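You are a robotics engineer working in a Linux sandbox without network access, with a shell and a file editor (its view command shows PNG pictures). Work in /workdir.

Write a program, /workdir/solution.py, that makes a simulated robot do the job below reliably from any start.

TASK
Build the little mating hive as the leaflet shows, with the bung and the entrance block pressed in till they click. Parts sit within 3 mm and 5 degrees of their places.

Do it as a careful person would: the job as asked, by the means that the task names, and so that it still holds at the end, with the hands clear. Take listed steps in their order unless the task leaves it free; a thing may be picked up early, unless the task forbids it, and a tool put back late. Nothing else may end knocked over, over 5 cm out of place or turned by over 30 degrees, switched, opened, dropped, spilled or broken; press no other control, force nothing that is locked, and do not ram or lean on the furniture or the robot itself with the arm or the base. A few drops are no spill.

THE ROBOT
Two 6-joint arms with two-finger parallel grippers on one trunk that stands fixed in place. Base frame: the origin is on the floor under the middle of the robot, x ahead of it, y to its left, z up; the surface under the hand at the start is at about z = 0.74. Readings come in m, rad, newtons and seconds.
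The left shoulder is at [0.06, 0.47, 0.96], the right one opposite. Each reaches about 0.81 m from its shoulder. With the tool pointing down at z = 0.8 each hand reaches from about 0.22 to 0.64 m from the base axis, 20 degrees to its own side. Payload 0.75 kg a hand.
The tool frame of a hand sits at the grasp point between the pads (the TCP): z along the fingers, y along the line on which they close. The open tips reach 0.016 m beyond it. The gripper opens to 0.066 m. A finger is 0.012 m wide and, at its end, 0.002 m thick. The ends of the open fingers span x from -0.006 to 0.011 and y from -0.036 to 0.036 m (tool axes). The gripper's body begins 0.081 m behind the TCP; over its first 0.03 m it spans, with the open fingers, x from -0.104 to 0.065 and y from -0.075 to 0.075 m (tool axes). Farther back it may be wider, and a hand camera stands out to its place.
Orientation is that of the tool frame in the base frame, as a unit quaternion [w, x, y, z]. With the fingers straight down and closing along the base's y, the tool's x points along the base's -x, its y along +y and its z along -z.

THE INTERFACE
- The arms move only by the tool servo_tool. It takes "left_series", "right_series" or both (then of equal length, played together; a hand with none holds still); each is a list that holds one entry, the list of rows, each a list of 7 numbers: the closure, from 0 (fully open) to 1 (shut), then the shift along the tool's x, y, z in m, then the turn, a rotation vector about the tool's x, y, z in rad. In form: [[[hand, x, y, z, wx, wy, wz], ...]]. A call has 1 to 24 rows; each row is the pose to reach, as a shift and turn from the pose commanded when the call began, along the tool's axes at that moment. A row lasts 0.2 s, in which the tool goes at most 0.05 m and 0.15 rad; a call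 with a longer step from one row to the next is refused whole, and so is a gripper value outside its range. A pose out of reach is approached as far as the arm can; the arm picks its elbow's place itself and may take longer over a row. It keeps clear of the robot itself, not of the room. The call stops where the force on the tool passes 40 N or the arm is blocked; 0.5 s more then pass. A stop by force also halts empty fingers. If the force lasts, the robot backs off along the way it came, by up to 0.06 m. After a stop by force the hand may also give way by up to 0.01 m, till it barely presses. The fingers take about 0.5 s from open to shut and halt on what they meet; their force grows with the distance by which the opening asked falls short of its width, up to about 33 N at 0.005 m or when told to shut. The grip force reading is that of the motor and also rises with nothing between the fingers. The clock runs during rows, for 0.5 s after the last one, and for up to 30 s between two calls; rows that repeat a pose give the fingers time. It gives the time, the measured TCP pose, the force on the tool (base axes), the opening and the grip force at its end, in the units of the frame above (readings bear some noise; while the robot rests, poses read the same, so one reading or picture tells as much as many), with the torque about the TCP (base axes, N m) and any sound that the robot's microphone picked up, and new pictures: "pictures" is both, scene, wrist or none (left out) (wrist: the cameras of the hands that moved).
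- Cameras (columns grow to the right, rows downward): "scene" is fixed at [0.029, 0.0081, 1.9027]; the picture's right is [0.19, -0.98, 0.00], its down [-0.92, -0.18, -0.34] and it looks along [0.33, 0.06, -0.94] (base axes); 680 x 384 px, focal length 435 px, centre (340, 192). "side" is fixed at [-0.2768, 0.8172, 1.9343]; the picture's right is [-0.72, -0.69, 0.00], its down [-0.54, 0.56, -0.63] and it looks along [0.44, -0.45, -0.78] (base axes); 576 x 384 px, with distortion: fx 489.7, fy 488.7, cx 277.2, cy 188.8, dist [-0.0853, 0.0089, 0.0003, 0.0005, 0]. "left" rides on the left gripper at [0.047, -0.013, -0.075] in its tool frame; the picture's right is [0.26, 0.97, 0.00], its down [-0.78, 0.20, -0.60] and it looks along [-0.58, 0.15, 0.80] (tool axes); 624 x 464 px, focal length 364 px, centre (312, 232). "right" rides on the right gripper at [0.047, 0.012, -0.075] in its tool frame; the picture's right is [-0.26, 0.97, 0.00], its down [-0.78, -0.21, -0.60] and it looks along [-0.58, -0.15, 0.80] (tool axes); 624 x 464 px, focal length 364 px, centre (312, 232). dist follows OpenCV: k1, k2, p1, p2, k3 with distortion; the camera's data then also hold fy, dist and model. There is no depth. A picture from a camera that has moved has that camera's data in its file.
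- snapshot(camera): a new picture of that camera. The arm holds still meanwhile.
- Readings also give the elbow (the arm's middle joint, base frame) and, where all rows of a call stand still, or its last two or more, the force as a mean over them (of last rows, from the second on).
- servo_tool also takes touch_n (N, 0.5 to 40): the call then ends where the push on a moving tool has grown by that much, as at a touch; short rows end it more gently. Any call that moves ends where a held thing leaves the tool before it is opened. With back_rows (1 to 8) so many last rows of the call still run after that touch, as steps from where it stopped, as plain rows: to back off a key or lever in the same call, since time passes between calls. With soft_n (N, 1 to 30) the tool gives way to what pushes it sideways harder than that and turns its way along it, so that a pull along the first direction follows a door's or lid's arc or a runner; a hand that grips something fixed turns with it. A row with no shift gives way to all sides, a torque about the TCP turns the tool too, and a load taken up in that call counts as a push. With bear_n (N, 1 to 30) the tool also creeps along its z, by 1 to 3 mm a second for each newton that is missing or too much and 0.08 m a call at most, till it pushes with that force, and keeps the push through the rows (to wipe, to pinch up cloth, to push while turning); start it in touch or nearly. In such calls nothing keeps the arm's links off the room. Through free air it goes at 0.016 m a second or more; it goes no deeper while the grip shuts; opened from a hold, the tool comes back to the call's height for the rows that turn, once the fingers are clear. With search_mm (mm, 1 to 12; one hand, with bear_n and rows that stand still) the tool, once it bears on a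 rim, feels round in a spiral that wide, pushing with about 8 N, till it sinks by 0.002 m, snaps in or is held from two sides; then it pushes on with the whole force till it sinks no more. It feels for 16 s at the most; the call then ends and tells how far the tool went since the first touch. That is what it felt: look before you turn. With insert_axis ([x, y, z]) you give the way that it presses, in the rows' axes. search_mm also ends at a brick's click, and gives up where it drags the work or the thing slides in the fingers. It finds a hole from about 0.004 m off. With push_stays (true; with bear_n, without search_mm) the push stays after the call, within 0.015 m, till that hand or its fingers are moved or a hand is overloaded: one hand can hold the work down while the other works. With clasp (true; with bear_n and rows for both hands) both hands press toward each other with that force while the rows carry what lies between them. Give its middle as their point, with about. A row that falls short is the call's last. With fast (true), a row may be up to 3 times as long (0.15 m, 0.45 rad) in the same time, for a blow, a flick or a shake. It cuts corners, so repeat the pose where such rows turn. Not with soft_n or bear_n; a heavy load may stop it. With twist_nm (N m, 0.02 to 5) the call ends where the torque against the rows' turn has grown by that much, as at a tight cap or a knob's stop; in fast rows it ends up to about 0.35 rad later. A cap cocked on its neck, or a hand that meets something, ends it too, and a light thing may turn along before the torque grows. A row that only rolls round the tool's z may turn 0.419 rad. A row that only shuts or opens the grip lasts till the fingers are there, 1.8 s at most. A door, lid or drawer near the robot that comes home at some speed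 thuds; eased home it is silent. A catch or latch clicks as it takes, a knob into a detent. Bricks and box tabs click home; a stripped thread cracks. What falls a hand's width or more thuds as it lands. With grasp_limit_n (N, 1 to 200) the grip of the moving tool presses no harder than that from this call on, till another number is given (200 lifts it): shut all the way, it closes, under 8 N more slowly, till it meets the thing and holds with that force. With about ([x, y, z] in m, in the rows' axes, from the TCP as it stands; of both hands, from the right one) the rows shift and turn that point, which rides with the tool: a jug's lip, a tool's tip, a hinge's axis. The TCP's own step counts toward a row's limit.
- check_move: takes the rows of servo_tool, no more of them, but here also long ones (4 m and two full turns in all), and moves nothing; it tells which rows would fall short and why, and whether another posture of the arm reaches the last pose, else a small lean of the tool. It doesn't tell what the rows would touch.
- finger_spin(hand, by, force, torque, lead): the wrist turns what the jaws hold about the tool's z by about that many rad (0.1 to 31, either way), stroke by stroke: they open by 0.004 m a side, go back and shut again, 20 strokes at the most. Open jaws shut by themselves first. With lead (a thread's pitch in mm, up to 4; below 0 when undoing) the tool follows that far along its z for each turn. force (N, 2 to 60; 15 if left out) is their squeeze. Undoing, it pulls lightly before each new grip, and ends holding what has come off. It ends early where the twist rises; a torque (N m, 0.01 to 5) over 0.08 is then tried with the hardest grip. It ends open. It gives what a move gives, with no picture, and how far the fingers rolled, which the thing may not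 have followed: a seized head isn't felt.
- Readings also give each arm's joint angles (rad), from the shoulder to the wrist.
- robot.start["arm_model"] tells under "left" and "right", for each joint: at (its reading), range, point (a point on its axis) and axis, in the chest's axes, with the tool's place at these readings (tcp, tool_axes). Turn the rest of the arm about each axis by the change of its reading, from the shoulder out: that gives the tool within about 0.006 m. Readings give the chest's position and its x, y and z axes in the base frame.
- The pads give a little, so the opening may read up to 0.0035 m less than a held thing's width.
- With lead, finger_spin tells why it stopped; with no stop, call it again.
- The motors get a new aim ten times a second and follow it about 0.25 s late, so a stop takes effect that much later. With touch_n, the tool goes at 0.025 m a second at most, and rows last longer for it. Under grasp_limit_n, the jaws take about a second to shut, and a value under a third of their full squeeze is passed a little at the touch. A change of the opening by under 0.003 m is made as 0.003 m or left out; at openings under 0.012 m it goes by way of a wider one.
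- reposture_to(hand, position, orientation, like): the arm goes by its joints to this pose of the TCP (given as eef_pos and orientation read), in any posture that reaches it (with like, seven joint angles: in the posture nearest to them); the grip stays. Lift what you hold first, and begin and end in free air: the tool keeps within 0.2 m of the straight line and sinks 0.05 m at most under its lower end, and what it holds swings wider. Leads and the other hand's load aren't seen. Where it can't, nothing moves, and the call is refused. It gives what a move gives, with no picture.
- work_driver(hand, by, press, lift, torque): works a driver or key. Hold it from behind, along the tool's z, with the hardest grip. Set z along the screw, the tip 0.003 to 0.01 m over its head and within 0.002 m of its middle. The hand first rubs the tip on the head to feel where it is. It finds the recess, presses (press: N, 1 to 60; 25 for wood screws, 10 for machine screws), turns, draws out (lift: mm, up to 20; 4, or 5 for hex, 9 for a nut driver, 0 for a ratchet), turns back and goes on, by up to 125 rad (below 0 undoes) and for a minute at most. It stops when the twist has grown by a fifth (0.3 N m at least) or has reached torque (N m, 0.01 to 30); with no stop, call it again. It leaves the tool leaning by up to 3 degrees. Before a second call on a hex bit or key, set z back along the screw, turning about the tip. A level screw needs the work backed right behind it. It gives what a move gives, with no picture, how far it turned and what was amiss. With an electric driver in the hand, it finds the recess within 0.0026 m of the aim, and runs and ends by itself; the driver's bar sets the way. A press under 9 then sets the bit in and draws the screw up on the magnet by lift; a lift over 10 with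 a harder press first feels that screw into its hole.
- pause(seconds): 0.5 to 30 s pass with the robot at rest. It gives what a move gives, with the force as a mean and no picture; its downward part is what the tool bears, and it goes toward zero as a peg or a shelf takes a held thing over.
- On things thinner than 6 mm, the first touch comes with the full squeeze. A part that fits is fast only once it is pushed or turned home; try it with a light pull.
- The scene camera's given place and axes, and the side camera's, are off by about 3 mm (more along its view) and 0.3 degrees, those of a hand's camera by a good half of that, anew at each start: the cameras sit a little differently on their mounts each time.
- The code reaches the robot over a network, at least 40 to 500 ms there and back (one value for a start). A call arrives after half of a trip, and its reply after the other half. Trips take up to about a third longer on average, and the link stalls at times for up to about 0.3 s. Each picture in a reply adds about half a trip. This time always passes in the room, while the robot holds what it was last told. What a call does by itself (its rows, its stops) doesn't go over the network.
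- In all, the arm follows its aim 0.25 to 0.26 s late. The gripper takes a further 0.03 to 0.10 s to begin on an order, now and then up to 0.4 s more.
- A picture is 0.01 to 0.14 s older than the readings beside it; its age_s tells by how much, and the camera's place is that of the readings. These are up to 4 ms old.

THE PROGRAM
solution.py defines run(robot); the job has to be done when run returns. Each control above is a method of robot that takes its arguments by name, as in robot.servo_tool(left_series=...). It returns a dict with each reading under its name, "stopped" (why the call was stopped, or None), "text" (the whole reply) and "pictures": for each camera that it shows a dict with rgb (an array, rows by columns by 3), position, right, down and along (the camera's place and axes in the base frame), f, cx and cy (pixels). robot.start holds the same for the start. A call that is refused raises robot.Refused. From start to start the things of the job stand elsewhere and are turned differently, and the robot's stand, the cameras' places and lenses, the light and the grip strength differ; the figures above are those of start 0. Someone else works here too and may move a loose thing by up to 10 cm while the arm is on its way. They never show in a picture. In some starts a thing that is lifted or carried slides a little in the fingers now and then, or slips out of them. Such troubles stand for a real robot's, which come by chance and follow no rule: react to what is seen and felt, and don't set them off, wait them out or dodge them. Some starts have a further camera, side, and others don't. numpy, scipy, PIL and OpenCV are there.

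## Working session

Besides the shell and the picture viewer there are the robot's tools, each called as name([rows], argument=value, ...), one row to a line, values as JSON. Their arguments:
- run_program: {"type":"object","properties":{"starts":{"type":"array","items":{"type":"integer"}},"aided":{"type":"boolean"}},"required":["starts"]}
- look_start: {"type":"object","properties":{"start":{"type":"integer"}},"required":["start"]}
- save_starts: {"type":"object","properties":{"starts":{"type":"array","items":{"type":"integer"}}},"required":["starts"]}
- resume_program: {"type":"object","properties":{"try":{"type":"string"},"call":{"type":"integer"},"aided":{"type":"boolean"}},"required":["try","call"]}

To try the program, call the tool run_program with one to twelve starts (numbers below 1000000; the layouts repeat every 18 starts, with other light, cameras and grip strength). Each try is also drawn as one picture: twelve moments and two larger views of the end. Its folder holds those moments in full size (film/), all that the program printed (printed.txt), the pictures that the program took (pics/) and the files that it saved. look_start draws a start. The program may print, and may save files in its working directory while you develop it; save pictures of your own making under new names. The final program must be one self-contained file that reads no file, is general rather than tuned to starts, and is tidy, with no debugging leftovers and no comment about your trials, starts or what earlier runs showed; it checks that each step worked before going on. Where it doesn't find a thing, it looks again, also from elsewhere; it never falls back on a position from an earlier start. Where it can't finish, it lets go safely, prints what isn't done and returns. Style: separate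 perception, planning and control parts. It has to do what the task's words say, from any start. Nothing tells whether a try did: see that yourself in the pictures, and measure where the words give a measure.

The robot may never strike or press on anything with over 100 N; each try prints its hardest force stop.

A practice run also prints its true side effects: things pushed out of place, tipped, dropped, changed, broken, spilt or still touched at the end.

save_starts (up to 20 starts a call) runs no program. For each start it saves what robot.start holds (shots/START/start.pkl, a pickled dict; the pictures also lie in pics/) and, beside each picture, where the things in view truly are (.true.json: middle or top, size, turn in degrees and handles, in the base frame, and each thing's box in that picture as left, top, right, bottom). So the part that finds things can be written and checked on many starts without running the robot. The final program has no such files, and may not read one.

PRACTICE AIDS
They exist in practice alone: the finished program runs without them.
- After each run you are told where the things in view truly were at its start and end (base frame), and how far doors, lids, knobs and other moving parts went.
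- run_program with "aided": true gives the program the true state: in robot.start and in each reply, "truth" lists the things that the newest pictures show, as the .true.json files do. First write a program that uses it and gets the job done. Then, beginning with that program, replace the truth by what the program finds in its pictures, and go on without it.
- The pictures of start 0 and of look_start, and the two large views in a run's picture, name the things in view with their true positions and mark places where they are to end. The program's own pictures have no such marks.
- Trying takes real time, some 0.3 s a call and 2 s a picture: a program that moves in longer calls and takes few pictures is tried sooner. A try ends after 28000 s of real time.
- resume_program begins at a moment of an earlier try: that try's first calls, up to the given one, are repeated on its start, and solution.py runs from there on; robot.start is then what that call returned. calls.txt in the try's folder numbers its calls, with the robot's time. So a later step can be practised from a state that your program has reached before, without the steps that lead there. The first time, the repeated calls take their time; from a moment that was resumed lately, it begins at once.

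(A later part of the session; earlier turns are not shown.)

```bash
cd /workdir; cat dev/src/30_perception.py
```

```text
# ============================================================ perception

class Thing:
    """A part or stand. It rests on the table (parent None), on a thing, or in a hand."""

    def __init__(self, name, kind, states):
        self.name, self.kind, self.shape, self.states = name, kind, SHAPES[kind], states
        self.parent = self.local = self.last_seen = None
        self.clicked, self.watched_from = False, []


class Hand:
    """An arm as the cameras know it.

    Its true joint angles are the readings plus a lasting offset and a part
    that drifts with the posture; its camera sits slightly off its mount.
    """

    def __init__(self, name, offset, drift, mount):
        self.name, self.kin = name, Kinematics(name)
        self.offset, self.drift, self.mount = offset, drift, mount
        self.q = self.q_seen = self.camera = None
        self.opening, self.lens = FULL_OPENING, None

    def hides(self, eye, rays, opening):
        """Which rays from a point in the tool frame pass through the gripper."""
        boxes = HAND_BOXES[((eye < HAND_BOXES[..., 0]) | (eye > HAND_BOXES[..., 1])).any(1)]
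        hidden = crosses_boxes(eye, rays, boxes + [-0.002, 0.002])
        for mirror in ([1, 1, 1], [1, -1, 1]):
            start = eye * mirror - [0, opening / 2, 0]
            hidden |= crosses_hull(start, rays * mirror, FINGER_WEDGE) | crosses_boxes(start, rays * mirror, FINGER_ROOT)
        return hidden

    def sees(self, points, opening):
        """Which points, given in the tool frame, the hand's own camera has in its picture."""
        pixels, seen = self.lens.project(self.camera, points)
        inside = ((pixels > 20) & (pixels < self.lens.size - 20)).all(-1) & (seen[..., 2] > 0)
        return inside & ~self.hides(self.camera[:3, 3], points - self.camera[:3, 3], opening)


class Lens:
    def __init__(self, data):
        self.focal, self.centre = data['f'], np.array([data['cx'], data['cy']]) - 0.5
        self.size = np.array(data['rgb'].shape[1::-1])

    def project(self, camera, points):
        """The pixels of some points, and the points in the camera's frame."""
        seen = apply(inverse(camera), points)
        return seen[..., :2] / np.maximum(seen[..., 2:], 1e-3) * self.focal + self.centre, seen


class Picture(Lens):
    def __init__(self, data, hand=None):
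        super().__init__(data)
        self.hand, self.rgb = hand, data['rgb']
        axes = Rotation.from_matrix(np.array([data['right'], data['down'], data['along']]).T)
        self.given = pose(axes.as_matrix(), data['position'])
        image = cv2.GaussianBlur(self.rgb.astype('f4'), (0, 0), 0.6)
        self.image = 2 * image - image.mean(2, keepdims=True)

    def gaps(self):
        """For each of twelve headings, every pixel's distance to the nearest edge that faces that way."""
        image = cv2.GaussianBlur(self.image, (0, 0), 0.9)
        gx, gy = (cv2.Sobel(image, -1, *order, scale=1 / 4) for order in ((1, 0), (0, 1)))
        doubled = ((gx + 1j * gy) ** 2).sum(-1)
        slope, heading = np.abs(doubled) ** 0.5, np.angle(doubled) / 2
        along = [np.int16(8 * slope * f(heading)) for f in (np.cos, np.sin)]
        edges = cv2.Canny(*along, 8 * 7, 8 * 14, L2gradient=True) > 0
        return np.array([cv2.distanceTransform((~edges | (np.cos(2 * heading - k * np.pi / 6) < 0.85)).astype('u1'),
                                               cv2.DIST_L2, 3) for k in range(12)])

    def edge_gap(self, pixels, headings):
        cells = np.clip(pixels + 0.5, 0, self.size - 1).astype(int)
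        return self.gaps[headings, cells[..., 1], cells[..., 0]]

    def edge_peaks(self, pixels, halves, normals, reach):
        """The distances and strengths of the strongest edges across each piece of outline."""
        steps = np.arange(-reach - 1.5, reach + 1.6, 0.5)
        grid = (pixels[:, None, None] + np.linspace(-1, 1, 5)[:, None, None] * halves[:, None, None]
                + steps[:, None] * normals[:, None, None]).reshape(-1, len(steps), 2).astype('f4')
        strips = cv2.remap(self.image, grid, None, cv2.INTER_CUBIC, borderMode=cv2.BORDER_REPLICATE)
        strips = strips.reshape(len(pixels), 5, len(steps), 3)
        slopes = strips[:, :, 2:] - strips[:, :, :-2]
        slope = np.linalg.norm(slopes.mean(1), axis=2)
        level = slope / (np.linalg.norm(slopes, axis=3).mean(1) + 1e-3)
        before, here, after = slope[:, :-2], slope[:, 1:-1], slope[:, 2:]
        strength = (here > before) * (here >= after) * here ** 2 / (here ** 2 + 25) * level[:, 1:-1] ** 4
        where = steps[2:-2] + 0.25 * (before - after) / np.minimum(before - 2 * here + after, -1e-6)
        best = np.argsort(-strength * (1 - 0.5 * np.abs(steps[2:-2]) / reach), axis=1)[:, :2 + reach // 4]
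        return np.take_along_axis(where, best, 1), np.take_along_axis(strength, best, 1)


def crosses_boxes(eye, rays, boxes):
    """For each ray from the eye: does it pass through one of the boxes before its end?"""
    t = (boxes - eye[:, None])[None] / np.where(np.abs(rays) < 1e-9, 1e-9, rays)[:, None, :, None]
    enter = np.minimum(t[..., 0], t[..., 1]).max(2)
    leave = np.maximum(t[..., 0], t[..., 1]).min(2)
    return ((enter < leave) & (enter < 1) & (leave > 0)).any(1)


def crosses_hull(eye, rays, planes):
    along = rays @ planes[:, :3].T
    t = (planes[:, 3] - planes[:, :3] @ eye) / np.where(np.abs(along) < 1e-9, 1e-9, along)
    enter, leave = np.where(along < 0, t, -np.inf).max(1), np.where(along < 0, np.inf, t).min(1)
    return (enter < leave) & (enter < 1) & (leave > 0)


def crosses_rounds(eye, rays, rounds):
    hit = np.zeros(len(rays), bool)
    a, b = (rays[:, :2] ** 2).sum(1), rays[:, :2] @ eye[:2]
    for radius, *heights in rounds:
        root = np.sqrt(np.maximum(b * b - a * (eye[:2] @ eye[:2] - radius ** 2), 0))
        t = np.sort((heights - eye[2]) / (rays[:, 2:] + 1e-9))
        enter = np.maximum((-b - root) / a, t[:, 0])
        hit |= (enter < np.minimum((root - b) / a, t[:, 1])) & (enter < 1)
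    return hit


class Trace:
    """Pieces of outline in some pictures: where they lie, how they run, and how the doubts move them."""

    def __init__(self, pictures, pixels, halves, flow, weight, number, shot):
        self.pictures, self.pixels, self.halves, self.flow = pictures, pixels, halves, flow
        self.weight, self.number, self.shot = weight, number, shot
        self.normals = halves[:, ::-1] * [-1, 1] / np.linalg.norm(halves, axis=1)[:, None]
        self.slopes = (self.normals[:, None] @ flow)[:, 0]

    def basis(self):
        """The directions of doubt that the pictures can tell about."""
        gains, basis = np.linalg.eigh(self.slopes.T @ (self.slopes * self.weight[:, None]))
        return basis[:, gains > min(0.02, gains[-1] / 2)][:, -24:]

    def edges(self, reach):
        """For each piece: its motion across itself, and the distances and strengths of the edges near it."""
        found = [self.pictures[k].edge_peaks(self.pixels[self.shot == k], self.halves[self.shot == k],
                                             self.normals[self.shot == k], reach) for k in np.unique(self.shot)]
        return (self.slopes, *map(np.concatenate, zip(*found)))

    def rough_guesses(self, random, count=3):
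        """Searches far and wide for ways to bring the outlines near edges that run like them."""
        basis, total = self.basis(), np.cumsum(self.weight)
        some = np.searchsorted(total, (np.arange(160) + 0.5) / 160 * total[-1])
        flow, shot = (self.flow[some] @ basis).astype('f4'), self.shot[some]
        heading = np.round(np.arctan2(*self.normals[some].T[::-1]) / np.pi * 12).astype(int) % 12

        def scores(guesses, blur):
            places = np.tensordot(guesses.astype('f4'), flow, (-1, -1)) + self.pixels[some].astype('f4')
            gaps = np.concatenate([self.pictures[k].edge_gap(places[..., shot == k, :], heading[shot == k])
                                   for k in np.unique(shot)], -1)
            return 2 * min(total[-1], 160) * np.exp(-0.5 * (gaps / blur) ** 2).mean(-1) - 0.5 * (guesses ** 2).sum(-1)

        guesses = random.normal(size=(6000, basis.shape[1]))
        guesses = guesses[np.argsort(-scores(guesses, 5))[:60]]
        for blur, scatter in ((4, 0.3), (3, 0.15), (2.5, 0.07)):
            brood = np.r_[guesses[None], guesses + scatter * random.normal(size=(60, *guesses.shape))]
            score = scores(brood, blur)
            guesses = brood[score.argmax(0), np.arange(len(guesses))][np.argsort(-score.max(0))[:35]]
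        chosen = []
        for guess in guesses:
            if all(np.percentile(np.abs(flow @ (guess - other)), 75) > 4 for other in chosen):
                chosen.append(guess)
        return np.array(chosen[:count]) @ basis.T


class Match:
    """A step, in units of a spread of states, and how well it lays each piece of a trace on an edge."""

    def __init__(self, trace, spread, step, information, hits):
        self.trace, self.spread, self.step, self.information, self.hits = trace, spread, step, information, hits
        self.score = max((2 * hits - 1) @ trace.weight - 0.1 * step @ step, 1e-3)

    def share(self, pieces, doubt=0.3):
        weight = self.trace.weight * pieces
        return self.hits @ weight / (weight.sum() + doubt + 1e-9)

    def is_plausible(self):
        return self.step @ self.step < 25 + 3 * len(self.step)


class World:
    """One Kalman filter over the poses of all things and the errors of both arms."""

    TOOL_ERROR = np.array([0.005, 0.006, 0.003, 0.055, 0.055, 0.07])
    DRIFT = np.array([0.002, 0.003, 0.004, 0.004, 0.005, 0.004])
    MOUNT = np.array([0.0015, 0.0015, 0.002, 0.003, 0.003, 0.003])

    def __init__(self):
        blocks = (slice(k, k + 6) for k in itertools.count(0, 6))
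        kinds = [(k, k) for k in ('floor', 'rack', 'holder')] + [step[:2] for step in LEAFLET]
        self.things = {name: Thing(name, kind, next(blocks)) for name, kind in kinds}
        self.hands = {name: Hand(name, *itertools.islice(blocks, 3)) for name in HANDS}
        self.x = np.zeros(next(blocks).start)
        self.P = np.zeros((len(self.x), len(self.x)))
        self.random = np.random.default_rng(0)
        self.keep_out, self.front_edge, self.left_edge = [], 0.2, 0.68
        for hand in self.hands.values():
            self.P[hand.drift, hand.drift] = np.diag(self.DRIFT ** 2)
            self.P[hand.mount, hand.mount] = np.diag(self.MOUNT ** 2)
            self.mistrust(hand, 1)

    def __getitem__(self, name):
        return self.things[name]

    def other(self, hand):
        return self.hands[HANDS[1 - HANDS.index(hand.name)]]

    def known(self):
        return [thing for thing in self.things.values() if thing.local is not None]

    def lying(self):
        return [thing for thing in self.known() if thing.parent is None]

    def riders(self, body):
        """Everything that rests on a thing or is held in a hand."""
        near = [thing for thing in self.known() if thing.parent is body]
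        return near + [rider for thing in near for rider in self.riders(thing)]

    @staticmethod
    def base(thing):
        """The thing that carries a thing, or the thing itself."""
        return thing.parent if isinstance(thing.parent, Thing) else thing

    def correction(self, hand, x=None):
        x = self.x if x is None else x
        return x[hand.offset] + x[hand.drift]

    def joints(self, hand, x=None):
        return hand.q + self.correction(hand, x)

    def pose(self, body, x=None):
        x = self.x if x is None else x
        if body is None:
            return np.eye(4)
        if isinstance(body, Hand):
            return body.kin.forward(self.joints(body, x))
        return self.pose(body.parent, x) @ body.local @ from_vector(x[body.states])

    def relative(self, body, frame):
        return inverse(self.pose(frame)) @ self.pose(body)

    def camera(self, picture, x=None):
        x, hand = self.x if x is None else x, picture.hand
        if hand is None:
            return picture.given
        return self.pose(hand, x) @ hand.camera @ from_vector(x[hand.mount])

    def put(self, thing, parent, local, spread, about=np.eye(4)):
        """Starts afresh on a thing's pose; the spread is meant in its frame `about`."""
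        thing.parent, thing.local = parent, local
        self.x[thing.states] = self.P[thing.states] = self.P[:, thing.states] = 0
        self.doubt(thing, spread, about)

    def forget(self, thing):
        if thing.local is not None and self.base(thing).local is not None:
            thing.last_seen = self.pose(thing)
        thing.parent = thing.local = None

    def doubt(self, thing, spread, about=np.eye(4)):
        root = adjoint(about) * spread
        self.P[thing.states, thing.states] += root @ root.T

    def mistrust(self, hand, share):
        """Allows for joint offsets of the kind that turn the tool more than they shift it."""
        working = hand.kin.inverse(shift(0.4, -0.17 * hand.kin.sign, 0.85) @ DOWN)
        root = np.c_[np.linalg.inv(hand.kin.jacobian(working)) * self.TOOL_ERROR, 0.006 * np.eye(6)]
        self.P[hand.offset, hand.offset] += share ** 2 * root @ root.T

    def age(self, hand):
        """Lets the drifting part of an arm's error change with the way it has gone."""
        if hand.q_seen is not None:
            keep = np.exp(-np.linalg.norm(hand.q - hand.q_seen) / 2)
            self.x[hand.drift] *= keep
            self.P[hand.drift] *= keep
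            self.P[:, hand.drift] *= keep
            self.P[hand.drift, hand.drift] += np.diag((1 - keep ** 2) * self.DRIFT ** 2 + 0.0004 ** 2)
        hand.q_seen = hand.q

    def _motion(self, body, x):
        """How each state moves a body: a 6 x N matrix of small motions in the base frame."""
        if isinstance(body, Thing):
            motion = self._motion(body.parent, x)
            motion[:, body.states] = adjoint(self.pose(body, x))
            return motion
        motion = np.zeros((6, len(x)))
        if body is not None:
            jacobian = body.kin.jacobian(self.joints(body, x), np.zeros(3))
            motion[:, body.offset] = motion[:, body.drift] = jacobian
        return motion

    def hidden(self, eye, points, x):
        hidden = np.zeros(len(points), bool)
        for body in self.known() + list(self.hands.values()):
            back = inverse(self.pose(body, x))
            start = apply(back, [eye])[0]
            rays = apply(back, points) - start
            if isinstance(body, Hand):
                hidden |= body.hides(start, rays, body.opening)
                continue
            near = ~hidden & crosses_boxes(start, rays, body.shape.bounds[None] + [-0.002, 0.002])
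            if near.any():
                hidden[near] = (crosses_boxes(start, rays[near], body.shape.solids + [8e-5, -8e-5])
                                | crosses_rounds(start, rays[near], body.shape.rounds))
        return hidden

    def outline(self, thing, picture, x):
        """The visible pieces of a thing's edges: middles, half lengths, and their edges' numbers."""
        camera = self.camera(picture, x)
        ends = apply(self.pose(thing, x), thing.shape.pieces)
        pixels, seen = picture.project(camera, ends)
        length = np.linalg.norm(pixels[:, 1] - pixels[:, 0], axis=1) * (seen[..., 2].min(1) > 0.02)
        counts = np.clip(np.round(length / 14), length > 2.5, 6).astype(int)
        piece = np.repeat(np.arange(len(ends)), counts)
        share = (np.arange(len(piece)) - (np.cumsum(counts) - counts)[piece] + 0.5) / counts[piece]
        along = ends[piece, 1] - ends[piece, 0]
        middles, halves = ends[piece, 0] + along * share[:, None], along * 0.35 / counts[piece, None]
        pixels = picture.project(camera, middles)[0]
        keep = ((pixels > 4) & (pixels < picture.size - 5)).all(1)
        if keep.any():
            tips = np.concatenate([(middles + halves)[keep], (middles - halves)[keep]])
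            keep[keep] = ~self.hidden(camera[:3, 3], tips, x).reshape(2, -1).any(0)
        return middles[keep], halves[keep], thing.shape.owners[piece[keep]]

    def _trace(self, things, pictures, x, root):
        """The outlines in the pictures at the state x, and how the columns of root move them."""
        rows = []
        for shot, picture in enumerate(pictures):
            camera = self.camera(picture, x)
            own = self._motion(picture.hand, x)
            if picture.hand:
                own[:, picture.hand.mount] = adjoint(camera)
            for number, thing in enumerate(things):
                middles, halves, owners = self.outline(thing, picture, x)
                pixels, seen = picture.project(camera, middles)
                pull = np.eye(3)[:2] - seen[:, :2, None] / seen[:, 2:, None] * [0, 0, 1]
                pull = pull * picture.focal / seen[:, 2:, None] @ camera[:3, :3].T
                flow = np.concatenate([pull, np.cross(middles[:, None], pull)], 2)
                rows.append((pixels, picture.project(camera, middles + halves)[0] - pixels,
                             flow @ ((self._motion(thing, x) - own) @ root),
                             1 / (1 + np.bincount(owners)[owners] / 6),
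                             np.full(len(middles), number), np.full(len(middles), shot)))
        return Trace(pictures, *map(np.concatenate, zip(*rows)))

    def _refine(self, things, pictures, root, z, reach, scatter):
        """Draws a guess, in units of root, on to the edges near the outlines."""
        for stage in range(5):
            trace = self._trace(things, pictures, self.x + root @ z, root)
            if len(trace.weight) < 10:
                return None
            slopes, where, strength = trace.edges(reach)
            basis = trace.basis()
            guesses = (z @ basis)[None]
            if stage < 2 and reach > 4:
                guesses = np.r_[guesses, guesses + scatter * self.random.normal(size=(4 * reach, basis.shape[1]))]
            step, information, hits = settle(slopes @ basis, where + (slopes @ z)[:, None], strength,
                                              trace.weight, guesses, min(reach / 4, 4))
            moved = np.percentile(np.abs(slopes @ (basis @ step - z)), 90)
            z, reach = basis @ step, 8 if moved > 4 else 4
            if moved < 0.5:
                break
        return Match(trace, root @ basis, step, information, hits)

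    def fit(self, things, pictures, needed=0.69):
        """Fits the things' edges to the pictures and returns how much speaks for the fit, or 0.

        Guesses drawn from the filter's doubt are improved side by side; the filter
        takes up the best one if it is plausible and matches well.
        """
        values, vectors = np.linalg.eigh(self.P)
        root = vectors[:, values > 1e-13] * np.sqrt(values[values > 1e-13])
        trace = self._trace(things, pictures, self.x, root)
        if len(trace.weight) < 10:
            return 0.0
        doubt = np.percentile(np.linalg.norm(trace.flow, axis=(1, 2)), 75)
        starts = [(np.zeros(root.shape[1]), int(min(2 * doubt + 4, 30)), 1)]
        if doubt > 5:
            starts += [(z, 10, 3 / doubt) for z in trace.rough_guesses(self.random)]
        matches = [match for start in starts if (match := self._refine(things, pictures, root, *start))]
        if not matches:
            return 0.0
        best = max(matches, key=lambda match: match.score)
        agreeing = [p for k, p in enumerate(pictures) if best.share(best.trace.shot == k, 0) >= 0.5]
        if 0 < len(agreeing) < len(np.unique(best.trace.shot)):
            return self.fit(things, agreeing, needed)
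        if not self._convinces(things, best, needed):
            return 0.0
        self.x = self.x + best.spread @ best.step
        self.P = self.P - best.spread @ (np.eye(len(best.step)) - np.linalg.inv(best.information)) @ best.spread.T
        return best.score

    def _convinces(self, things, match, needed):
        """Whether a fit lays enough of all the edges, and of the first thing's, on edges in the pictures."""
        def share(members):
            return match.share(np.array([thing in members for thing in things])[match.trace.number])

        shares = share(things), max(share(things[:1]), share(things[:1] + self.riders(things[0])))
        return min(shares) > needed - 0.07 and max(shares) > needed and match.is_plausible()

    def search(self, things, pictures, parent, guesses, spread, about=np.eye(4)):
        """Tries the first of the things at several poses and keeps the best fit, if there is one."""
        thing = things[0]
        start = best = 0.0, self.x, self.P, thing.parent, thing.local
        for local in guesses:
            self.x, self.P = start[1].copy(), start[2].copy()
            self.put(thing, parent, local, spread, about)
            match = self.fit(things, pictures)
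            if match > best[0]:
                best = match, self.x, self.P, parent, local
        match, self.x, self.P, thing.parent, thing.local = best
        return match


def settle(slopes, where, strength, weight, guesses, blur, noise=0.35):
    """Draws each guess toward the edges near it, ever more narrowly, and keeps the best.

    The guesses are in units of their prior spread. Returns the best one, its
    information matrix, and how well it lays each piece of outline on an edge.
    """
    unit = np.eye(slopes.shape[1])
    outer = (slopes[:, :, None] * slopes[:, None]).reshape(len(slopes), -1)
    for width in np.r_[np.geomspace(max(blur, 1), 0.5, 7), 0.5, 0.5]:
        near = strength * np.exp(-0.5 * ((where - (guesses @ slopes.T)[..., None]) / width) ** 2)
        total = near.sum(2)
        share = weight / (total + 0.15) / max(noise, 0.7 * width) ** 2
        score = np.log1p(total / 0.15) @ weight - 0.5 * (guesses ** 2).sum(1)
        information = ((total * share) @ outer).reshape(-1, *unit.shape) + unit
        pull = ((near * where).sum(2) * share) @ slopes
        order = np.argsort(-score)[:max(1, int(0.7 * len(score)))]
        guesses = np.linalg.solve(information[order], pull[order, :, None])[..., 0]
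    best = order[0]
    return guesses[0], information[best], np.minimum(2 * total[best], 1)
```

```bash
cd /workdir; cat dev/src/35_survey.py dev/src/40_planning.py
```

```text
# Each material's red, green and blue as a multiple of the table's.
COLOURS = {'pine': (1.18, 1.21, 1.17), 'beech': (1.41, 1.47, 1.5), 'yellow': (1.27, 1.38, 0.89),
           'red': (0.99, 0.68, 0.77), 'green': (0.34, 0.67, 0.53), 'blue': (0.79, 1.14, 1.51),
           'white': (1.44, 1.74, 2.08), 'brown': (0.69, 0.66, 0.76), 'shade': (0.77, 0.77, 0.8),
           'grey': (1.09, 1.16, 1.24)}


def tones(rgb):
    """Brightness, redness and yellowness on a log scale."""
    axes = np.array([(1 / 3, 1 / 3, 1 / 3), (3, -3, 0), (0, 3, -3)], 'f4')
    return np.log(np.minimum(rgb, 255, dtype='f4') + 10) @ axes.T


class Template:
    """What shows of a thing and its riders from above: spots of colour and level edges."""

    def __init__(self, world, thing):
        self.rest = shift(z=-thing.shape.bounds[2, 0])
        group = [(part.shape, self.rest @ world.relative(part, thing)) for part in [thing] + world.riders(thing)]

        def shows(points, covers):
            clear, eye = np.ones(len(points), bool), np.array([0, 0, 50.0])
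            for shape, at in covers:
                clear &= ~crosses_boxes(eye, apply(inverse(at), points) - eye, shape.solids + [5e-4, -5e-4])
            return clear

        spots = np.concatenate([apply(at, shape.spots) for shape, at in group])
        materials = np.concatenate([shape.materials for shape, _ in group])
        keep = shows(spots, group[1:]) & np.isin(materials, list(COLOURS))
        self.spots, self.materials = spots[keep], materials[keep]
        kinds, index, counts = np.unique(self.materials, return_inverse=True, return_counts=True)
        self.weights = 1 / counts[index] / len(kinds)

        ends = np.concatenate([apply(at, shape.pieces) for shape, at in group])
        middles, along = ends.mean(1), ends[:, 1] - ends[:, 0]
        on_top = np.abs(middles[:, 2:] - self.spots[:, 2]).min(1) < 0.003
        lengths = np.cumsum(np.hypot(*along.T[:2]) * on_top * shows(middles, group))
        chosen = np.searchsorted(lengths, (np.arange(96) + 0.5) / 96 * lengths[-1])
        self.edges, self.headings = middles[chosen], np.arctan2(*along[chosen].T[1::-1])
        self.radius = np.hypot(*self.edges.T[:2]).max()


class Survey:
    """A picture laid out over the table's plan, to find things wherever they lie."""

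    CELL, BORDER = 0.003, 56
    ZONE = np.array([(0.2, 0.74), (-0.46, 0.76)])

    def __init__(self, picture, camera):
        self.picture, self.camera = picture, camera
        self.xs, self.ys = (np.arange(low / self.CELL - self.BORDER, high / self.CELL + self.BORDER) * self.CELL
                            for low, high in self.ZONE)
        self.inner = (slice(self.BORDER, -self.BORDER),) * 2
        self.image = picture.rgb.astype('f4')
        coarser = self.CELL * picture.focal / (camera[2, 3] - TABLE)
        if coarser > 1.5:
            self.image = cv2.GaussianBlur(self.image, (0, 0), 0.4 * coarser)
        self.maps = {}
        colours, seen = self._layer(0.0)
        middle = (slice(self.BORDER + 40, -self.BORDER - 10), slice(self.BORDER + 30, -self.BORDER - 50))
        self.table = np.median(colours[middle][seen[middle]] if seen[middle].any() else colours[0], axis=0)

    def _layer(self, height):
        grid = np.stack(np.broadcast_arrays(self.xs[:, None], self.ys, TABLE + height), -1)
        pixels = self.picture.project(self.camera, grid)[0].astype('f4')
        seen = ((pixels > 1) & (pixels < self.picture.size - 2)).all(-1)
        return cv2.remap(self.image, np.clip(pixels, -9, 9999), None, cv2.INTER_LINEAR), seen

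    def _map(self, height, material=None):
        """How like a material each cell is; with none, its edge's doubled heading as a complex number."""
        key = round(height / 0.004), material
        if key not in self.maps:
            colours, seen = self._layer(0.004 * key[0])
            colours = tones(colours)
            if material:
                colour = tones((self.table + 10) * COLOURS[material] - 10)
                spread = 0.3 * ((colour - tones(self.table)) ** 2).sum() + 0.02
                values = np.exp(-((colours - colour) ** 2).sum(-1) / spread)
            else:
                gx, gy = (cv2.Sobel(colours, -1, *order, scale=1 / 4) for order in ((0, 1), (1, 0)))
                values = ((gy - 1j * gx) ** 2).sum(-1) / ((gx ** 2 + gy ** 2).sum(-1) + 0.025)
            self.maps[key] = values * seen
        return self.maps[key]

    def table_edges(self, near, left):
        """The table's front x and left y, looking outward from those that it is known to reach."""
        colours, seen = self._layer(0.0)
        unlike = np.linalg.norm(tones(colours) - tones(self.table), axis=2) + ~seen
        i, j = np.searchsorted(self.xs, near), np.searchsorted(self.ys, left)
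        edges = []
        for lines in (unlike[i::-1, self.BORDER + 20:j], unlike[i:i + 70, j:].T):
            off = np.percentile(lines, 35, axis=1) > 0.24
            edges.append(self.CELL * max(np.argmax(np.r_[off[:-2] & off[1:-1] & off[2:], True]) - 2, 0))
        return near - edges[0], left + edges[1]

    def find(self, template, allowed):
        """The best score and pose for a template, its origin where `allowed(points)` says it may be."""
        places = np.stack(np.broadcast_arrays(self.xs[:, None], self.ys, TABLE), -1)[self.inner]
        free = allowed(places)
        if not free.any():
            return -np.inf, None
        left, top, columns, rows = cv2.boundingRect(free.astype('u1'))
        window = np.s_[top:top + rows, left:left + columns]
        places, barred = places[window], np.where(free[window], 0, -9).astype('f4')
        spots = [self._map(z, m) * np.float32(0.5 * w)
                 for z, m, w in zip(template.spots[:, 2], template.materials, template.weights)]
        edges = [self._map(z) for z in template.edges[:, 2]]
        best, corner = (-np.inf, None), np.add((top, left), self.BORDER)
        for yaw in np.linspace(-np.pi, np.pi, int(max(1200 * template.radius, 48)), endpoint=False):
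            cells = [np.round(apply(turn(2, yaw), points)[:, :2] / self.CELL).astype(int) + corner
                     for points in (template.spots, template.edges)]
            score = barred.copy()
            for values, (i, j) in zip(spots, cells[0]):
                score += values[i:i + rows, j:j + columns]
            a, b = np.nonzero(score > max(0.6 * score.max(), best[0] - 0.5))
            score = score[a, b]
            for values, (i, j), heading in zip(edges, cells[1], template.headings):
                score += 0.5 / len(edges) * (values[a + i, b + j] * np.exp(-2j * (heading + yaw))).real
            if len(score) and score.max() > best[0]:
                best = score.max(), on_table(*places[a, b][score.argmax(), :2], yaw) @ template.rest
        return best


# ============================================================ planning

class Trouble(Exception):
    """A step didn't go as planned; it may be tried again."""


PARKED = np.array([-0.9, -0.6, 2.2, 0.0, 1.5, 0.0])
READY = np.array([0.1, -0.75, 2.1, 0.0, 1.6, 0.0])
ROBOT_BOXES = np.array([[(-0.5, 0.194), (-0.7, 0.7), (0.795, 0.835)],
                        [(-0.2, 0.07), (-0.07, 0.07), (0.0, 2.0)]])


def box_distance(points, boxes):
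    """The distance from each point to the nearest box, below zero inside one."""
    beyond = np.abs(points[..., None, :] - boxes.mean(2)) - np.diff(boxes)[..., 0] / 2
    outside = np.sqrt((np.maximum(beyond, 0) ** 2).sum(-1))
    return (outside + np.minimum(beyond.max(-1), 0)).min(-1)


def arm_boxes(hand, q, opening):
    """An arm as obstacles: each is the way from the base into a frame, and boxes in that frame."""
    frames = hand.kin.frames(q)
    link = np.array([[(-0.045, 0.045), (-0.05, 0.05), (-0.03, 0.33)]])
    return [(inverse(frames[1]), link + [[(0, 0.05), (0, 0), (0, 0)]]),
            (inverse(frames[3]), link), (inverse(frames[6]), gripper_boxes(opening))]


class Room:
    """What one arm has to keep clear of."""

    FAR = 0.05

    def __init__(self, world, hand, skip=(), opening=None, held=None, other_arm=True):
        self.kin = hand.kin
        riders = world.riders(hand)
        if held is None:
            held = [(thing, world.relative(thing, hand)) for thing in riders]
        self.points = np.concatenate([skin(gripper_boxes(hand.opening if opening is None else opening))]
                                     + [apply(at, thing.shape.skin) for thing, at in held])
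        self.obstacles = [(np.eye(4), ROBOT_BOXES)] + [(np.eye(4), box[None]) for box in world.keep_out]
        for thing in world.known():
            if thing not in riders and thing not in skip:
                self.add(thing, world.pose(thing))
        if other_arm:
            other = world.other(hand)
            self.add_arm(other, world.joints(other), other.opening)

    def add(self, thing, at):
        self.obstacles.append((inverse(at), thing.shape.bulk))

    def add_arm(self, hand, q, opening):
        self.obstacles += arm_boxes(hand, q, opening)

    def clearance(self, q):
        """The gap to the nearest obstacle for each posture, FAR at the most."""
        frames = self.kin.frames(np.atleast_2d(q))
        forearm = apply(frames[3], [(0, 0, z) for z in np.linspace(0, 0.3, 7)])
        points = np.concatenate([apply(frames[6], self.points), forearm], 1)
        girth = np.r_[np.zeros(len(self.points)), np.full(7, 0.05)]
        gaps = np.minimum(points[..., 2] - TABLE - girth, self.FAR)
        cloud = np.array(list(itertools.product(*zip(points.min((0, 1)), points.max((0, 1))))))
        for back, boxes in self.obstacles:
            low, high, corners = boxes[..., 0].min(0), boxes[..., 1].max(0), apply(back, cloud)
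            if (corners.min(0) > high + 2 * self.FAR).any() or (corners.max(0) < low - 2 * self.FAR).any():
                continue
            local = apply(back, points)
            reach = (self.FAR + girth)[:, None]
            i, j = np.nonzero(((local > low - reach) & (local < high + reach)).all(-1))
            gaps[i, j] = np.minimum(gaps[i, j], box_distance(local[i, j], boxes) - girth[j])
        return gaps.min(1)

    def tool_clearance(self, tools):
        """The gap for each tool pose; none at all where the arm doesn't reach."""
        q = self.kin.inverse(tools)
        gaps, reached = np.full(q.shape[:-1], -1.0), ~np.isnan(q[..., 0])
        if reached.any():
            gaps[reached] = self.clearance(q[reached])
        return gaps

    def route(self, start, goal, random):
        """A clear way between two postures, as a list of postures."""
        ends = self.clearance([start, goal])
        raised = [np.clip(q + np.array([0, -1, 0.4, 0, 0.6, 0]) * back, self.kin.LOW, self.kin.HIGH)
                  for q in (start, goal) for back in (0.2, 0.45, 0.8)]
        lifted = [self.kin.inverse(shift(z=z) @ self.kin.forward(q))
                  for q in (start, goal) for z in (0.04, 0.1)]
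        nodes = [start, goal] + raised + [q for q in lifted if not np.isnan(q[0])]
        for margin in (0.03, 0.02, 0.012):
            way = self._search(np.array(nodes), ends, margin)
            if way:
                return way
            share = random.uniform(-0.1, 1.1, (12, 6))
            nodes += list(np.clip(raised[1] + share * (raised[4] - raised[1]) + random.normal(0, 0.25, (12, 6)),
                                  self.kin.LOW + 0.2, self.kin.HIGH - 0.05))
        raise Trouble('no clear way for the arm')

    def _search(self, nodes, ends, margin):
        """A* over straight joint moves. Close to its ends a way may be as tight as they are."""
        nodes = nodes[np.r_[True, True, self.clearance(nodes[2:]) > min(margin, ends.min())]]
        lengths = np.linalg.norm((nodes[:, None] - nodes) * JOINT_REACH, axis=2) + 0.03
        queue, done = [(0.0, 0.0, [0])], set()
        while queue:
            _, cost, way = heapq.heappop(queue)
            last = way[-1]
            if last in done:
                continue
            if len(way) > 1:
                q = np.linspace(nodes[way[-2]], nodes[last], int(lengths[way[-2], last] / 0.02) + 3)
                away = np.linalg.norm((q[:, None] - nodes[:2]) * JOINT_REACH, axis=2)
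                needed = np.minimum(margin, (ends - 0.003 + 0.15 * away).min(1))
                if any((self.clearance(q[k::3]) < needed[k::3]).any() for k in range(3)):
                    continue
            if last == 1:
                return list(nodes[way[1:]])
            done.add(last)
            for k in set(range(len(nodes))) - done:
                total = cost + lengths[last, k]
                heapq.heappush(queue, (total + lengths[k, 1], total, way + [k]))
        return None


JOINT_REACH = np.array([0.5, 0.5, 0.4, 0.25, 0.25, 0.12])


def strain(q):
    """How awkward a posture is: a stretched elbow, a straight wrist, a joint near its end."""
    cost = (6 * np.maximum(1.25 - q[..., 2], 0) ** 2 + 40 * np.maximum(0.8 - q[..., 2], 0) ** 2
            + 30 * np.maximum(0.45 - q[..., 4], 0) ** 2 + 30 * np.maximum(q[..., 4] - 1.9, 0) ** 2
            + 30 * np.maximum(q[..., 2] - 2.7, 0) ** 2 + 30 * np.maximum(np.abs(q[..., 5]) - 2.6, 0) ** 2
            + np.maximum(np.abs(q[..., 3]) - 1.3, 0) ** 2)
    return np.where(np.isnan(cost), np.inf, cost)
```

```bash
cd /workdir; cat dev/src/45_plans.py
```

```text
# Where the fingers grip and where they end, in the tool frame.
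PAD, TIP = mm(3, 0, 12), mm(3, 0, 16)


def tightness(gap, least, ample):
    """The cost of a narrow gap."""
    return np.where(gap < least, np.inf, np.maximum(ample - gap, 0) / (ample - least))


class Grips:
    """The ways to hold a kind of part: tool poses in its frame, and what each one costs.

    pads: (x, y, z, cost) of the point between the fingertips, in millimetres.
    headings: turns of the closing line from the part's y; leans: turns about that line.
    """

    def __init__(self, kind, width, pads, headings, leans, best_lean=0):
        self.width, self.tools, self.costs = width / 1000, [], []
        self.opening = self.width + (0.03 if kind == 'floor' else 0.014)
        body = skin(gripper_boxes(self.opening)[np.r_[3:6, 9:17]])
        for (*pad, cost), heading, lean, flip in itertools.product(pads, headings, leans, (0, np.pi)):
            tool = (mm(*pad) @ turn(2, np.radians(heading)) @ turn(1, np.radians(lean))
                    @ turn(2, flip) @ DOWN @ inverse(PAD))
            if box_distance(apply(tool, body), SHAPES[kind].bulk).min() > 0.003:
                self.tools.append(tool)
                self.costs.append(cost + 0.25 * ((lean - best_lean) / 30) ** 2)
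        self.tools, self.costs = np.array(self.tools), np.array(self.costs)

    def nearest(self, tool):
        """The number of the grip that is most like a tool pose."""
        return np.linalg.norm(((self.tools - tool) @ PAD)[:, :3] * [0.03, 0.03, 0.03, 1], axis=(1, 2)).argmin()

    def pair_costs(self):
        """What it costs to have two grips at once, by the gap between the hands."""
        boxes, pads = gripper_boxes(self.opening), self.tools @ PAD
        points, gaps = skin(boxes[np.r_[1:6, 12:17]], 0.03), np.zeros((len(pads), len(pads)))
        for tool, pad, row in zip(self.tools, pads, gaps):
            apart = (np.linalg.norm((pads - pad)[:, :3, 3], axis=1) > 0.02) & (pads[:, :3, 2] @ pad[:3, 2] < 0.7)
            apart &= ((pads - pad)[:, :3, 3] * (pads - pad)[:, :3, 2]).sum(1) < 0
            row[apart] = box_distance(apply(inverse(tool) @ self.tools[apart], points), boxes).min(1, initial=1)
        return tightness(np.minimum(gaps, gaps.T), 0.007, 0.016)


BAR_PADS = [(0, y, -9 if abs(y) > 30 else -7, abs(y) / 30) for y in (-43, -22, -12, 0, 12, 22, 43)]
GRIPS = {kind: Grips(kind, *rest) for kind, *rest in [
    ('floor', 26, [(107 * i, 60 * j, 122, 0) for i, j in CORNERS], (0, 90), range(-40, 41, 10)),
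    ('back wall', 17, [(4, -4, 77, 0)], (0,), range(-30, 31, 10)),
    ('front wall', 17, [(4, 4, 77, 0)], (0,), range(-30, 31, 10)),
    ('end wall', 9, [(0, 0, 80, 0)], (0,), range(-24, 25, 8)),
    ('block', 48, [(0, -9, 9, 0)], (90,), range(-40, 41, 8)),
    ('feeder', 6, [(0, 0, 84, 0)], (0,), range(-16, 17, 8)),
    ('excluder', 12, BAR_PADS, (90,), range(-55, 56, 11)),
    ('frame', 16, BAR_PADS, (90,), range(-55, 56, 11)),
    ('crown', 17, [(0, 0, 15, 0)], (0,), range(-30, 31, 10)),
    ('bung', 31.5, [(0, 0, 13.5, 0)], range(0, 180, 30), range(-20, 21, 10)),
    ('roof', 22, [(x, 0, 37, abs(x) / 25) for x in range(-45, 46, 15)], (0,), range(-40, 41, 10)),
]}

# The heights over its place at which a part can catch on a rim, and how many of its turns look alike.
GATES = {'back wall': [0.124], 'front wall': [0.124], 'end wall': [0.124], 'block': [0.0], 'feeder': [0.1, 0.0],
         'excluder': [0.099, 0.016], 'frame': [0.092, 0.016], 'crown': [0.024], 'bung': [0.0073], 'roof': [0.018]}
ALIKE = {'end wall': 2, 'feeder': 2, 'excluder': 2, 'frame': 2, 'roof': 2, 'bung': 12}


def list_braces():
    """Tool poses, in the floor's frame, that set the shut fingertips against the back wall."""
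    height, heading, lean, roll = (a.ravel() for a in np.meshgrid(
        [50, 65, 80], np.radians(range(-40, 41, 10)), np.radians(range(40, 81, 10)), np.arange(4) * np.pi / 2))
    tools = mm(0, 65.3, height) @ turn(2, heading) @ turn(0, -lean) @ turn(2, roll) @ DOWN @ inverse(TIP)
    points = apply(tools, skin(gripper_boxes(0)[np.r_[2:6, 8:17]], 0.012))
    hive = np.r_[SHAPES['floor'].bulk, [[(-0.1, 0.1), (-0.0643, 0.0643), (0, 0.116)]]]
    gaps = np.array([min(box_distance(some, hive).min(), some[:, 2].min() - 0.01) for some in points])
    costs = 0.3 * tightness(gaps, 0.0, 0.004) + (height - 50) / 100
    return tools[np.isfinite(costs)], costs[np.isfinite(costs)]


BRACES, BRACE_COSTS = list_braces()


def places_of(thing):
    """The poses on the floor in which a part is in its place."""
    count = ALIKE.get(thing.kind, 1)
    return PLACES[thing.name] @ turn(2, 2 * np.pi * np.arange(count) / count)


def misfit(thing, at):
    """How far a pose on the floor is from a part's place, as a share of what is accepted."""
    middle = shift(*thing.shape.bounds.mean(1))
    offsets = [to_vector(inverse(place @ middle) @ at @ middle) for place in places_of(thing)]
    return min(max(np.linalg.norm(off[:3]) / 0.0026, np.linalg.norm(off[3:]) / 0.07) for off in offsets)


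def effort(kin, tools, rise=0.0):
    """The worse of the strains at a tool pose and some way above it."""
    cost = strain(kin.inverse(tools))
    return np.maximum(cost, strain(kin.inverse(shift(z=rise) @ tools))) if rise else cost


@functools.cache
def crowding_costs(name):
    """What each grip on a part costs at its place, among the parts that go in before it."""
    step = list(PLACES).index(name)
    grips = GRIPS[LEAFLET[step][1]]
    gaps = []
    for _, kind, place in [(None, 'floor', np.eye(4))] + LEAFLET[:step]:
        loose = kind == 'feeder'
        boxes = gripper_boxes(grips.width + (0.008 if loose else 0.002))
        points = np.r_[skin(boxes, 0.015), skin(boxes[np.r_[0:3, 6:9]], 0.004)]
        points = apply(inverse(place) @ PLACES[name] @ grips.tools, points)
        gaps.append(box_distance(points, SHAPES[kind].bulk).min(1) - 0.003 * loose)
    return grips.costs + 0.5 * tightness(np.min(gaps, axis=0), 0.0005, 0.004)


def fitting_costs(kin, thing, floors):
    """For each pose of the floor and each grip, what it costs to fit a part."""
    tools = places_of(thing)[:, None] @ GRIPS[thing.kind].tools
    cost = effort(kin, floors[..., None, None, :, :] @ tools, GATES[thing.kind][0] + 0.02)
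    return cost.min(-2) + crowding_costs(thing.name)


def picking_costs(world, hand, thing, station=None):
    """For each grip, what it costs to lift a part from where it is, and the tool's pose in its frame.

    Where the arm falls short, the tool may be tipped; the part then swings into line as it is lifted.
    """
    grips, at = GRIPS[thing.kind], world.pose(thing)
    tilts = np.radians([0, -6, 6, -12, 12, -17, 17, -22, 22])
    depth = thing.shape.bounds[2, 1] - (grips.tools[0] @ PAD)[2, 3]
    tools = (shift(z=grips.width / 2 * np.abs(np.sin(tilts))) @ grips.tools[:, None] @ PAD
             @ turn(0, tilts) @ shift(y=-depth / 2 * np.sin(tilts)) @ inverse(PAD))
    cost = effort(hand.kin, at @ tools, 0.03) + (tilts / np.radians(12)) ** 2 + 0.4 * (tilts != 0)
    tools = tools[np.arange(len(tools)), cost.argmin(1)]
    gaps = hand_room(world, hand, thing, station).tool_clearance(at @ tools)
    return cost.min(1) + 0.3 * tightness(gaps, 0.0005, 0.005), tools


def hand_room(world, hand, thing, station=None):
    """The room for an open hand that takes a thing or lets it go, with the hive at its station if given."""
    skip = [thing] + [world['floor']] * (station is not None)
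    room = Room(world, hand, skip, GRIPS[thing.kind].opening, held=[], other_arm=False)
    if station is not None:
        room.obstacles.append((inverse(station), SHAPES['floor'].bounds[None]))
    return room


def cheapest(costs, limit=60):
    """The indices of the lowest finite costs, in their order."""
    order = np.argsort(costs, axis=None)[:limit]
    return [np.unravel_index(k, costs.shape) for k in order if np.isfinite(costs.flat[k])]


def meeting_costs(world, thing, offers):
    """What passing a part on costs for each of the right hand's grips, of the left's, and each pose."""
    left, right = (world.hands[name] for name in HANDS)
    grips = GRIPS[thing.kind]
    x, y, yaw = np.meshgrid([0.3, 0.36, 0.42], [-0.12, -0.04, 0.04], np.radians(np.arange(0, 360, 15)))
    poses = (shift(x, y, 0.92 - thing.shape.bounds[2, 0]) @ turn(2, yaw)).reshape(-1, 4, 4)
    taking = (effort(left.kin, poses @ grips.tools[:, None], 0.04)
              + fitting_costs(left.kin, thing, world.pose(world['floor']))[:, None])
    giving = effort(right.kin, poses @ grips.tools[offers, None], 0.04)
    return giving[:, None] + grips.pair_costs[offers, :, None] + taking, poses


def footprint(boxes, step=0.024):
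    """Points spread over the ground that some boxes cover."""
    flat = np.array(boxes)
    flat[:, 2] = 0
    return np.unique(skin(flat, step), axis=0)


class GapMap:
    """The distance over the table to the nearest of some boxes, given as (pose, boxes)."""

    CELL, ORIGIN, SIZE = 0.004, np.array([0.0, -0.6]), (250, 370)

    def __init__(self, obstacles):
        free = np.ones(self.SIZE, 'u1')
        for at, boxes in obstacles:
            for xs, ys, _ in boxes:
                corners = apply(at, np.c_[xs[[0, 0, 1, 1]], ys[[0, 1, 1, 0]], np.zeros(4)])
                cv2.fillConvexPoly(free, self.cells(corners)[:, ::-1].copy(), 0)
        self.gaps = self.CELL * (cv2.distanceTransform(free, cv2.DIST_L2, 5)
                                 - cv2.distanceTransform(1 - free, cv2.DIST_L2, 5))

    def cells(self, points):
        return np.round((points[..., :2] - self.ORIGIN) / self.CELL).astype('i4')

    def gap(self, poses, points):
        """The least distance of some points, for each pose of their frame."""
        cells = np.clip(self.cells(apply(poses, points)), 0, np.subtract(self.SIZE, 1))
        return self.gaps[cells[..., 0], cells[..., 1]].min(-1)


class Floorplan:
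    """The floor's cheapest way over the table to a station where the left arm can fit every part."""

    XS, YS = np.arange(0.32, 0.68, 0.02), np.arange(-0.06, 0.38, 0.02)
    YAWS = np.radians(np.arange(-180, 180, 15))
    MOVABLE = {'crown': 0.9, 'feeder': 0.3, 'block': 0.3, 'bung': 0.3}
    BASE = SHAPES['floor'].bulk[:2]
    PORCH = np.array([[(-0.07, 0.07), (-0.205, 0.17), (0, 0)]])

    def __init__(self, world):
        self.world = world
        self.poses = on_table(*np.meshgrid(self.XS, self.YS, self.YAWS, indexing='ij'))
        away = np.linalg.norm(self.poses[..., :2, 3] - world.hands['left'].kin.shoulder[:2], axis=-1)
        near = (away > 0.39) & (away < 0.55)
        self.work = np.full(near.shape, np.inf)
        self.work[near] = np.concatenate([self.work_cost(some) for some in np.array_split(self.poses[near], 24)])

    def movable(self):
        return [self.world[name] for name in self.MOVABLE if self.world[name] in self.world.lying()]

    def work_cost(self, floors):
        world = self.world
        names = ('back wall', 'left wall', 'right wall', 'front wall', 'block', 'feeder')
        cost = sum(fitting_costs(world.hands['left'].kin, world[name], floors).min(-1) for name in names)
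        bracing = effort(world.hands['right'].kin, floors[..., None, :, :] @ BRACES) + BRACE_COSTS
        return np.minimum(cost + bracing.min(-1), 50)

    def crowding(self, floors):
        """What passing through a pose costs, and what staying there does."""
        world = self.world
        base, porch = footprint(self.BASE, 0.03), footprint(self.PORCH, 0.036)
        fixed = [(world.pose(thing), thing.shape.bulk) for thing in world.lying()
                 if thing.name not in ('floor', *self.MOVABLE)]
        fixed = GapMap(fixed + [(np.eye(4), np.array([ROBOT_BOXES[0]] + world.keep_out))])
        gap = fixed.gap(floors, base)
        outside = np.maximum(world.front_edge + 0.005 - apply(floors, base)[..., 0].min(-1), 0)
        passing = 0.15 * (np.maximum(0.027 - gap, 0) / 0.015) ** 3 + (outside / 0.04) ** 2
        gap = np.minimum(gap, fixed.gap(floors, porch) + 0.005)
        staying = 0.3 * (np.maximum(0.032 - gap, 0) / 0.015) ** 3 + (outside / 0.025) ** 2
        for thing in self.movable():
            in_way = GapMap([(world.pose(thing), thing.shape.bulk)]).gap(floors, base) < 0.018
            passing = passing + self.MOVABLE[thing.name] / 6 * in_way
            staying = staying + self.MOVABLE[thing.name] * in_way
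        return passing, staying

    def plan(self):
        """The poses from here to the station, and how much going there gains over staying."""
        here = self.world.pose(self.world['floor'])
        passing, staying = self.crowding(self.poses)
        value = self.work + staying
        moves = [m for m in itertools.product((-1, 0, 1), repeat=3) if any(m)]
        choice = np.full(value.shape, -1)
        for _ in range(30):
            ahead = np.pad(np.pad(value + passing, [(1, 1), (1, 1), (0, 0)], constant_values=np.inf),
                           [(0, 0), (0, 0), (1, 1)], 'wrap')
            for number, move in enumerate(moves):
                cost = np.roll(ahead, np.negative(move), (0, 1, 2))[1:-1, 1:-1, 1:-1]
                cost = cost + 0.03 * np.linalg.norm(np.multiply(move, [1, 1, 2]))
                choice[cost < value] = number
                value = np.minimum(value, cost)
        cell = np.array([np.abs(self.XS - here[0, 3]).argmin(), np.abs(self.YS - here[1, 3]).argmin(),
                         np.abs(wrap(self.YAWS - yaw_of(here))).argmin()])
        way = []
        while choice[tuple(cell)] >= 0:
            cell = (cell + moves[choice[tuple(cell)]]) % value.shape
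            way.append(self.poses[tuple(cell)])
        way = np.array(way or [self.poses[tuple(cell)]])
        return way, float(self.work_cost(here) + self.crowding(here)[1] - value[tuple(cell)])

    @classmethod
    def swept(cls, way, thing):
        """The ground that a thing has to leave to the floor, and to the hand that fits the block."""
        tall = thing.shape.bounds[2, 1] > 0.05
        return GapMap([(at, cls.BASE) for at in way] + [(way[-1], cls.PORCH)] * int(tall))


def plan_stroke(world, way):
    """The grip on a post that draws the floor farthest along its way, and the poses it goes through."""
    floor, hand, grips = world['floor'], world.hands['left'], GRIPS['floor']
    here = world.pose(floor)
    turned = np.abs(np.cumsum(wrap(np.diff(yaw_of(np.r_[here[None], way])))))
    poses = np.r_[here[None], way[:max(np.searchsorted(np.maximum.accumulate(turned), 1.15), 1)]]
    tools = poses @ grips.tools[:, None]
    cost = np.maximum.accumulate(effort(hand.kin, tools, 0.04), axis=1)[:, 1:]
    pull = (poses[1:, :2, 3] - here[:2, 3]) @ (tools[:, 0, :2, 3] - here[:2, 3]).T
    cost = cost + grips.costs[:, None] - 0.5 * np.arange(len(poses) - 1) - 30 * pull.T
    room = hand_room(world, hand, floor)
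    for k, last in cheapest(cost):
        if room.tool_clearance(tools[k, :last + 2]).min() > 0.012:
            return grips.tools[k], poses[1:last + 2]
    raise Trouble('no post of the floor can be reached')


def free_places(world, thing, alike=1):
    """The poses on the table where there is room for a part, and what setting it there costs."""
    x, y, yaw = np.meshgrid(np.arange(0.22, 0.62, 0.02), np.arange(-0.3, 0.72, 0.02),
                            np.radians(np.arange(0, 360 / alike, 30)))
    poses = on_table(x, y, yaw).reshape(-1, 4, 4) @ shift(z=-thing.shape.bounds[2, 0])
    points = footprint(thing.shape.bulk, 0.04)
    gap = GapMap([(world.pose(other), other.shape.bulk)
                  for other in world.lying() if other is not thing]).gap(poses, points)
    cost = 0.4 * tightness(gap, 0.018, 0.05) + np.linalg.norm(poses[:, :2, 3] - world.pose(thing)[:2, 3], axis=1)
    xs, ys, _ = apply(poses, points).T
    keep = np.isfinite(cost) & (xs.min(0) > world.front_edge + 0.015) & (ys.max(0) < world.left_edge - 0.02)
    return poses[keep], cost[keep]


def plan_setting_down(world, thing):
    """The nearest free place on the table for a part that is in a hand."""
    hand, (poses, cost) = thing.parent, free_places(world, thing)
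    tools, room = poses @ world.relative(hand, thing), Room(world, hand)
    for k, in cheapest(cost + effort(hand.kin, tools, 0.035), 300):
        if room.tool_clearance(shift(z=0.02) @ tools[k]) > 0.012:
            return poses[k]
    raise Trouble(f'no free place for the {thing.name}')


def plan_parking(world, thing, way):
    """Plans to set a part down off the floor's way, where the left hand can take it as it needs to.

    If the left hand can't reach the part now, the right sets it where it can.
    Returns the hand, the grip's number, the tool's pose in the part's frame, and the part's new pose.
    """
    grips, left = GRIPS[thing.kind], world.hands['left']
    hand, (picking, tools) = left, picking_costs(world, left, thing)
    if picking.min() > 3:
        other = picking_costs(world, world.other(left), thing)
        if other[0].min() < picking.min():
            hand, (picking, tools) = world.other(left), other
    poses, cost = free_places(world, thing, ALIKE.get(thing.kind, 1))
    unfit = np.inf if hand is left else 4
    gap = Floorplan.swept(way, thing).gap(poses, footprint(thing.shape.bulk, 0.04))
    cost += np.minimum(0.5 * tightness(gap, 0.025, 0.05), unfit)
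    poses, cost = poses[np.isfinite(cost)], cost[np.isfinite(cost)]
    fitting = fitting_costs(left.kin, thing, way[-1])
    later = effort(left.kin, poses[:, None] @ grips.tools, 0.03)
    downs = effort(hand.kin, poses[:, None] @ grips.tools, 0.03) + grips.costs + picking
    spare = unfit + 3 * later.min(1)
    later += fitting - fitting.min()
    now, then = hand_room(world, hand, thing), hand_room(world, left, thing, way[-1])
    order = np.argsort(cost + downs.min(1) + np.minimum(later.min(1), spare))
    for some in np.array_split(order, len(order) // 150 + 1):
        down, up = downs[some].argmin(1), later[some].argmin(1)
        raised = shift(z=0.015) @ poses[some]
        total = later[some, up] + tightness(then.tool_clearance(raised @ grips.tools[up]), 0.01, 0.016)
        total = np.minimum(np.where(total < 2, total, np.inf), spare[some]) + cost[some] + downs[some, down]
        total += tightness(now.tool_clearance(raised @ grips.tools[down]), 0.01, 0.016)
        for k, in cheapest(total, 1):
            return hand, down[k], tools[down[k]], poses[some[k]]
    raise Trouble(f'no free place for the {thing.name}')


def is_in_way(world, thing, way, margin):
    return Floorplan.swept(way, thing).gap(world.pose(thing), footprint(thing.shape.bulk)) < margin


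def is_awkward(world, thing, station):
    """Whether a part is where the left hand can't well take it as its place asks."""
    left = world.hands['left']
    fitting = fitting_costs(left.kin, thing, station)
    picking = picking_costs(world, left, thing, station if thing.parent is None else None)[0]
    return not (picking + fitting).min() < fitting.min() + 3


def plan_view(hand, room, points, distance, height, beside, avoid, opening):
    """A posture from which a hand's camera has some points in view, past its own fingers.

    distance and height (the angle over the table) are those wished for; `beside` is a
    posture to keep near, `avoid` are postures that have been tried.
    """
    far, rise, around, roll, nod = (a.ravel() for a in np.meshgrid(
        distance * np.array([1, 1.25, 1.55]), np.radians([28, 38, 50, 62, 76]),
        np.radians(np.arange(0, 360, 15)), np.radians(np.arange(0, 360, 30)), [-0.12, -0.3]))
    cameras = (shift(*points.mean(0)) @ turn(2, around) @ turn(1, np.pi / 2 - rise) @ shift(z=far)
               @ turn(0, np.pi) @ turn(2, roll) @ turn(0, nod))
    tools = cameras @ inverse(hand.camera)
    q = hand.kin.inverse(tools)
    seen = hand.sees(apply(inverse(tools), points).reshape(-1, 3), opening).reshape(len(q), -1)
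    cost = (strain(q) + 2 * (far / distance - 1) + 2 * (rise - height) ** 2 + 0.1 * q[:, 3] ** 2 - nod
            + 3 * (1 - seen.mean(1)) + 1.5 * np.linalg.norm((q - beside) * JOINT_REACH, axis=1))
    for tried in avoid:
        cost += 3 * (np.linalg.norm(cameras[:, :3, 3] - (hand.kin.forward(tried) @ hand.camera)[:3, 3],
                                    axis=1) < 0.1)
    order = [k for k, in cheapest(np.nan_to_num(cost, nan=np.inf, posinf=np.inf), 400)]
    for some in np.array_split(order, 20):
        clear = some[room.clearance(q[some]) > 0.032] if len(some) else []
        if len(clear):
            return q[clear[0]]
    raise Trouble(f'the {hand.name} camera finds no place to look from')
```

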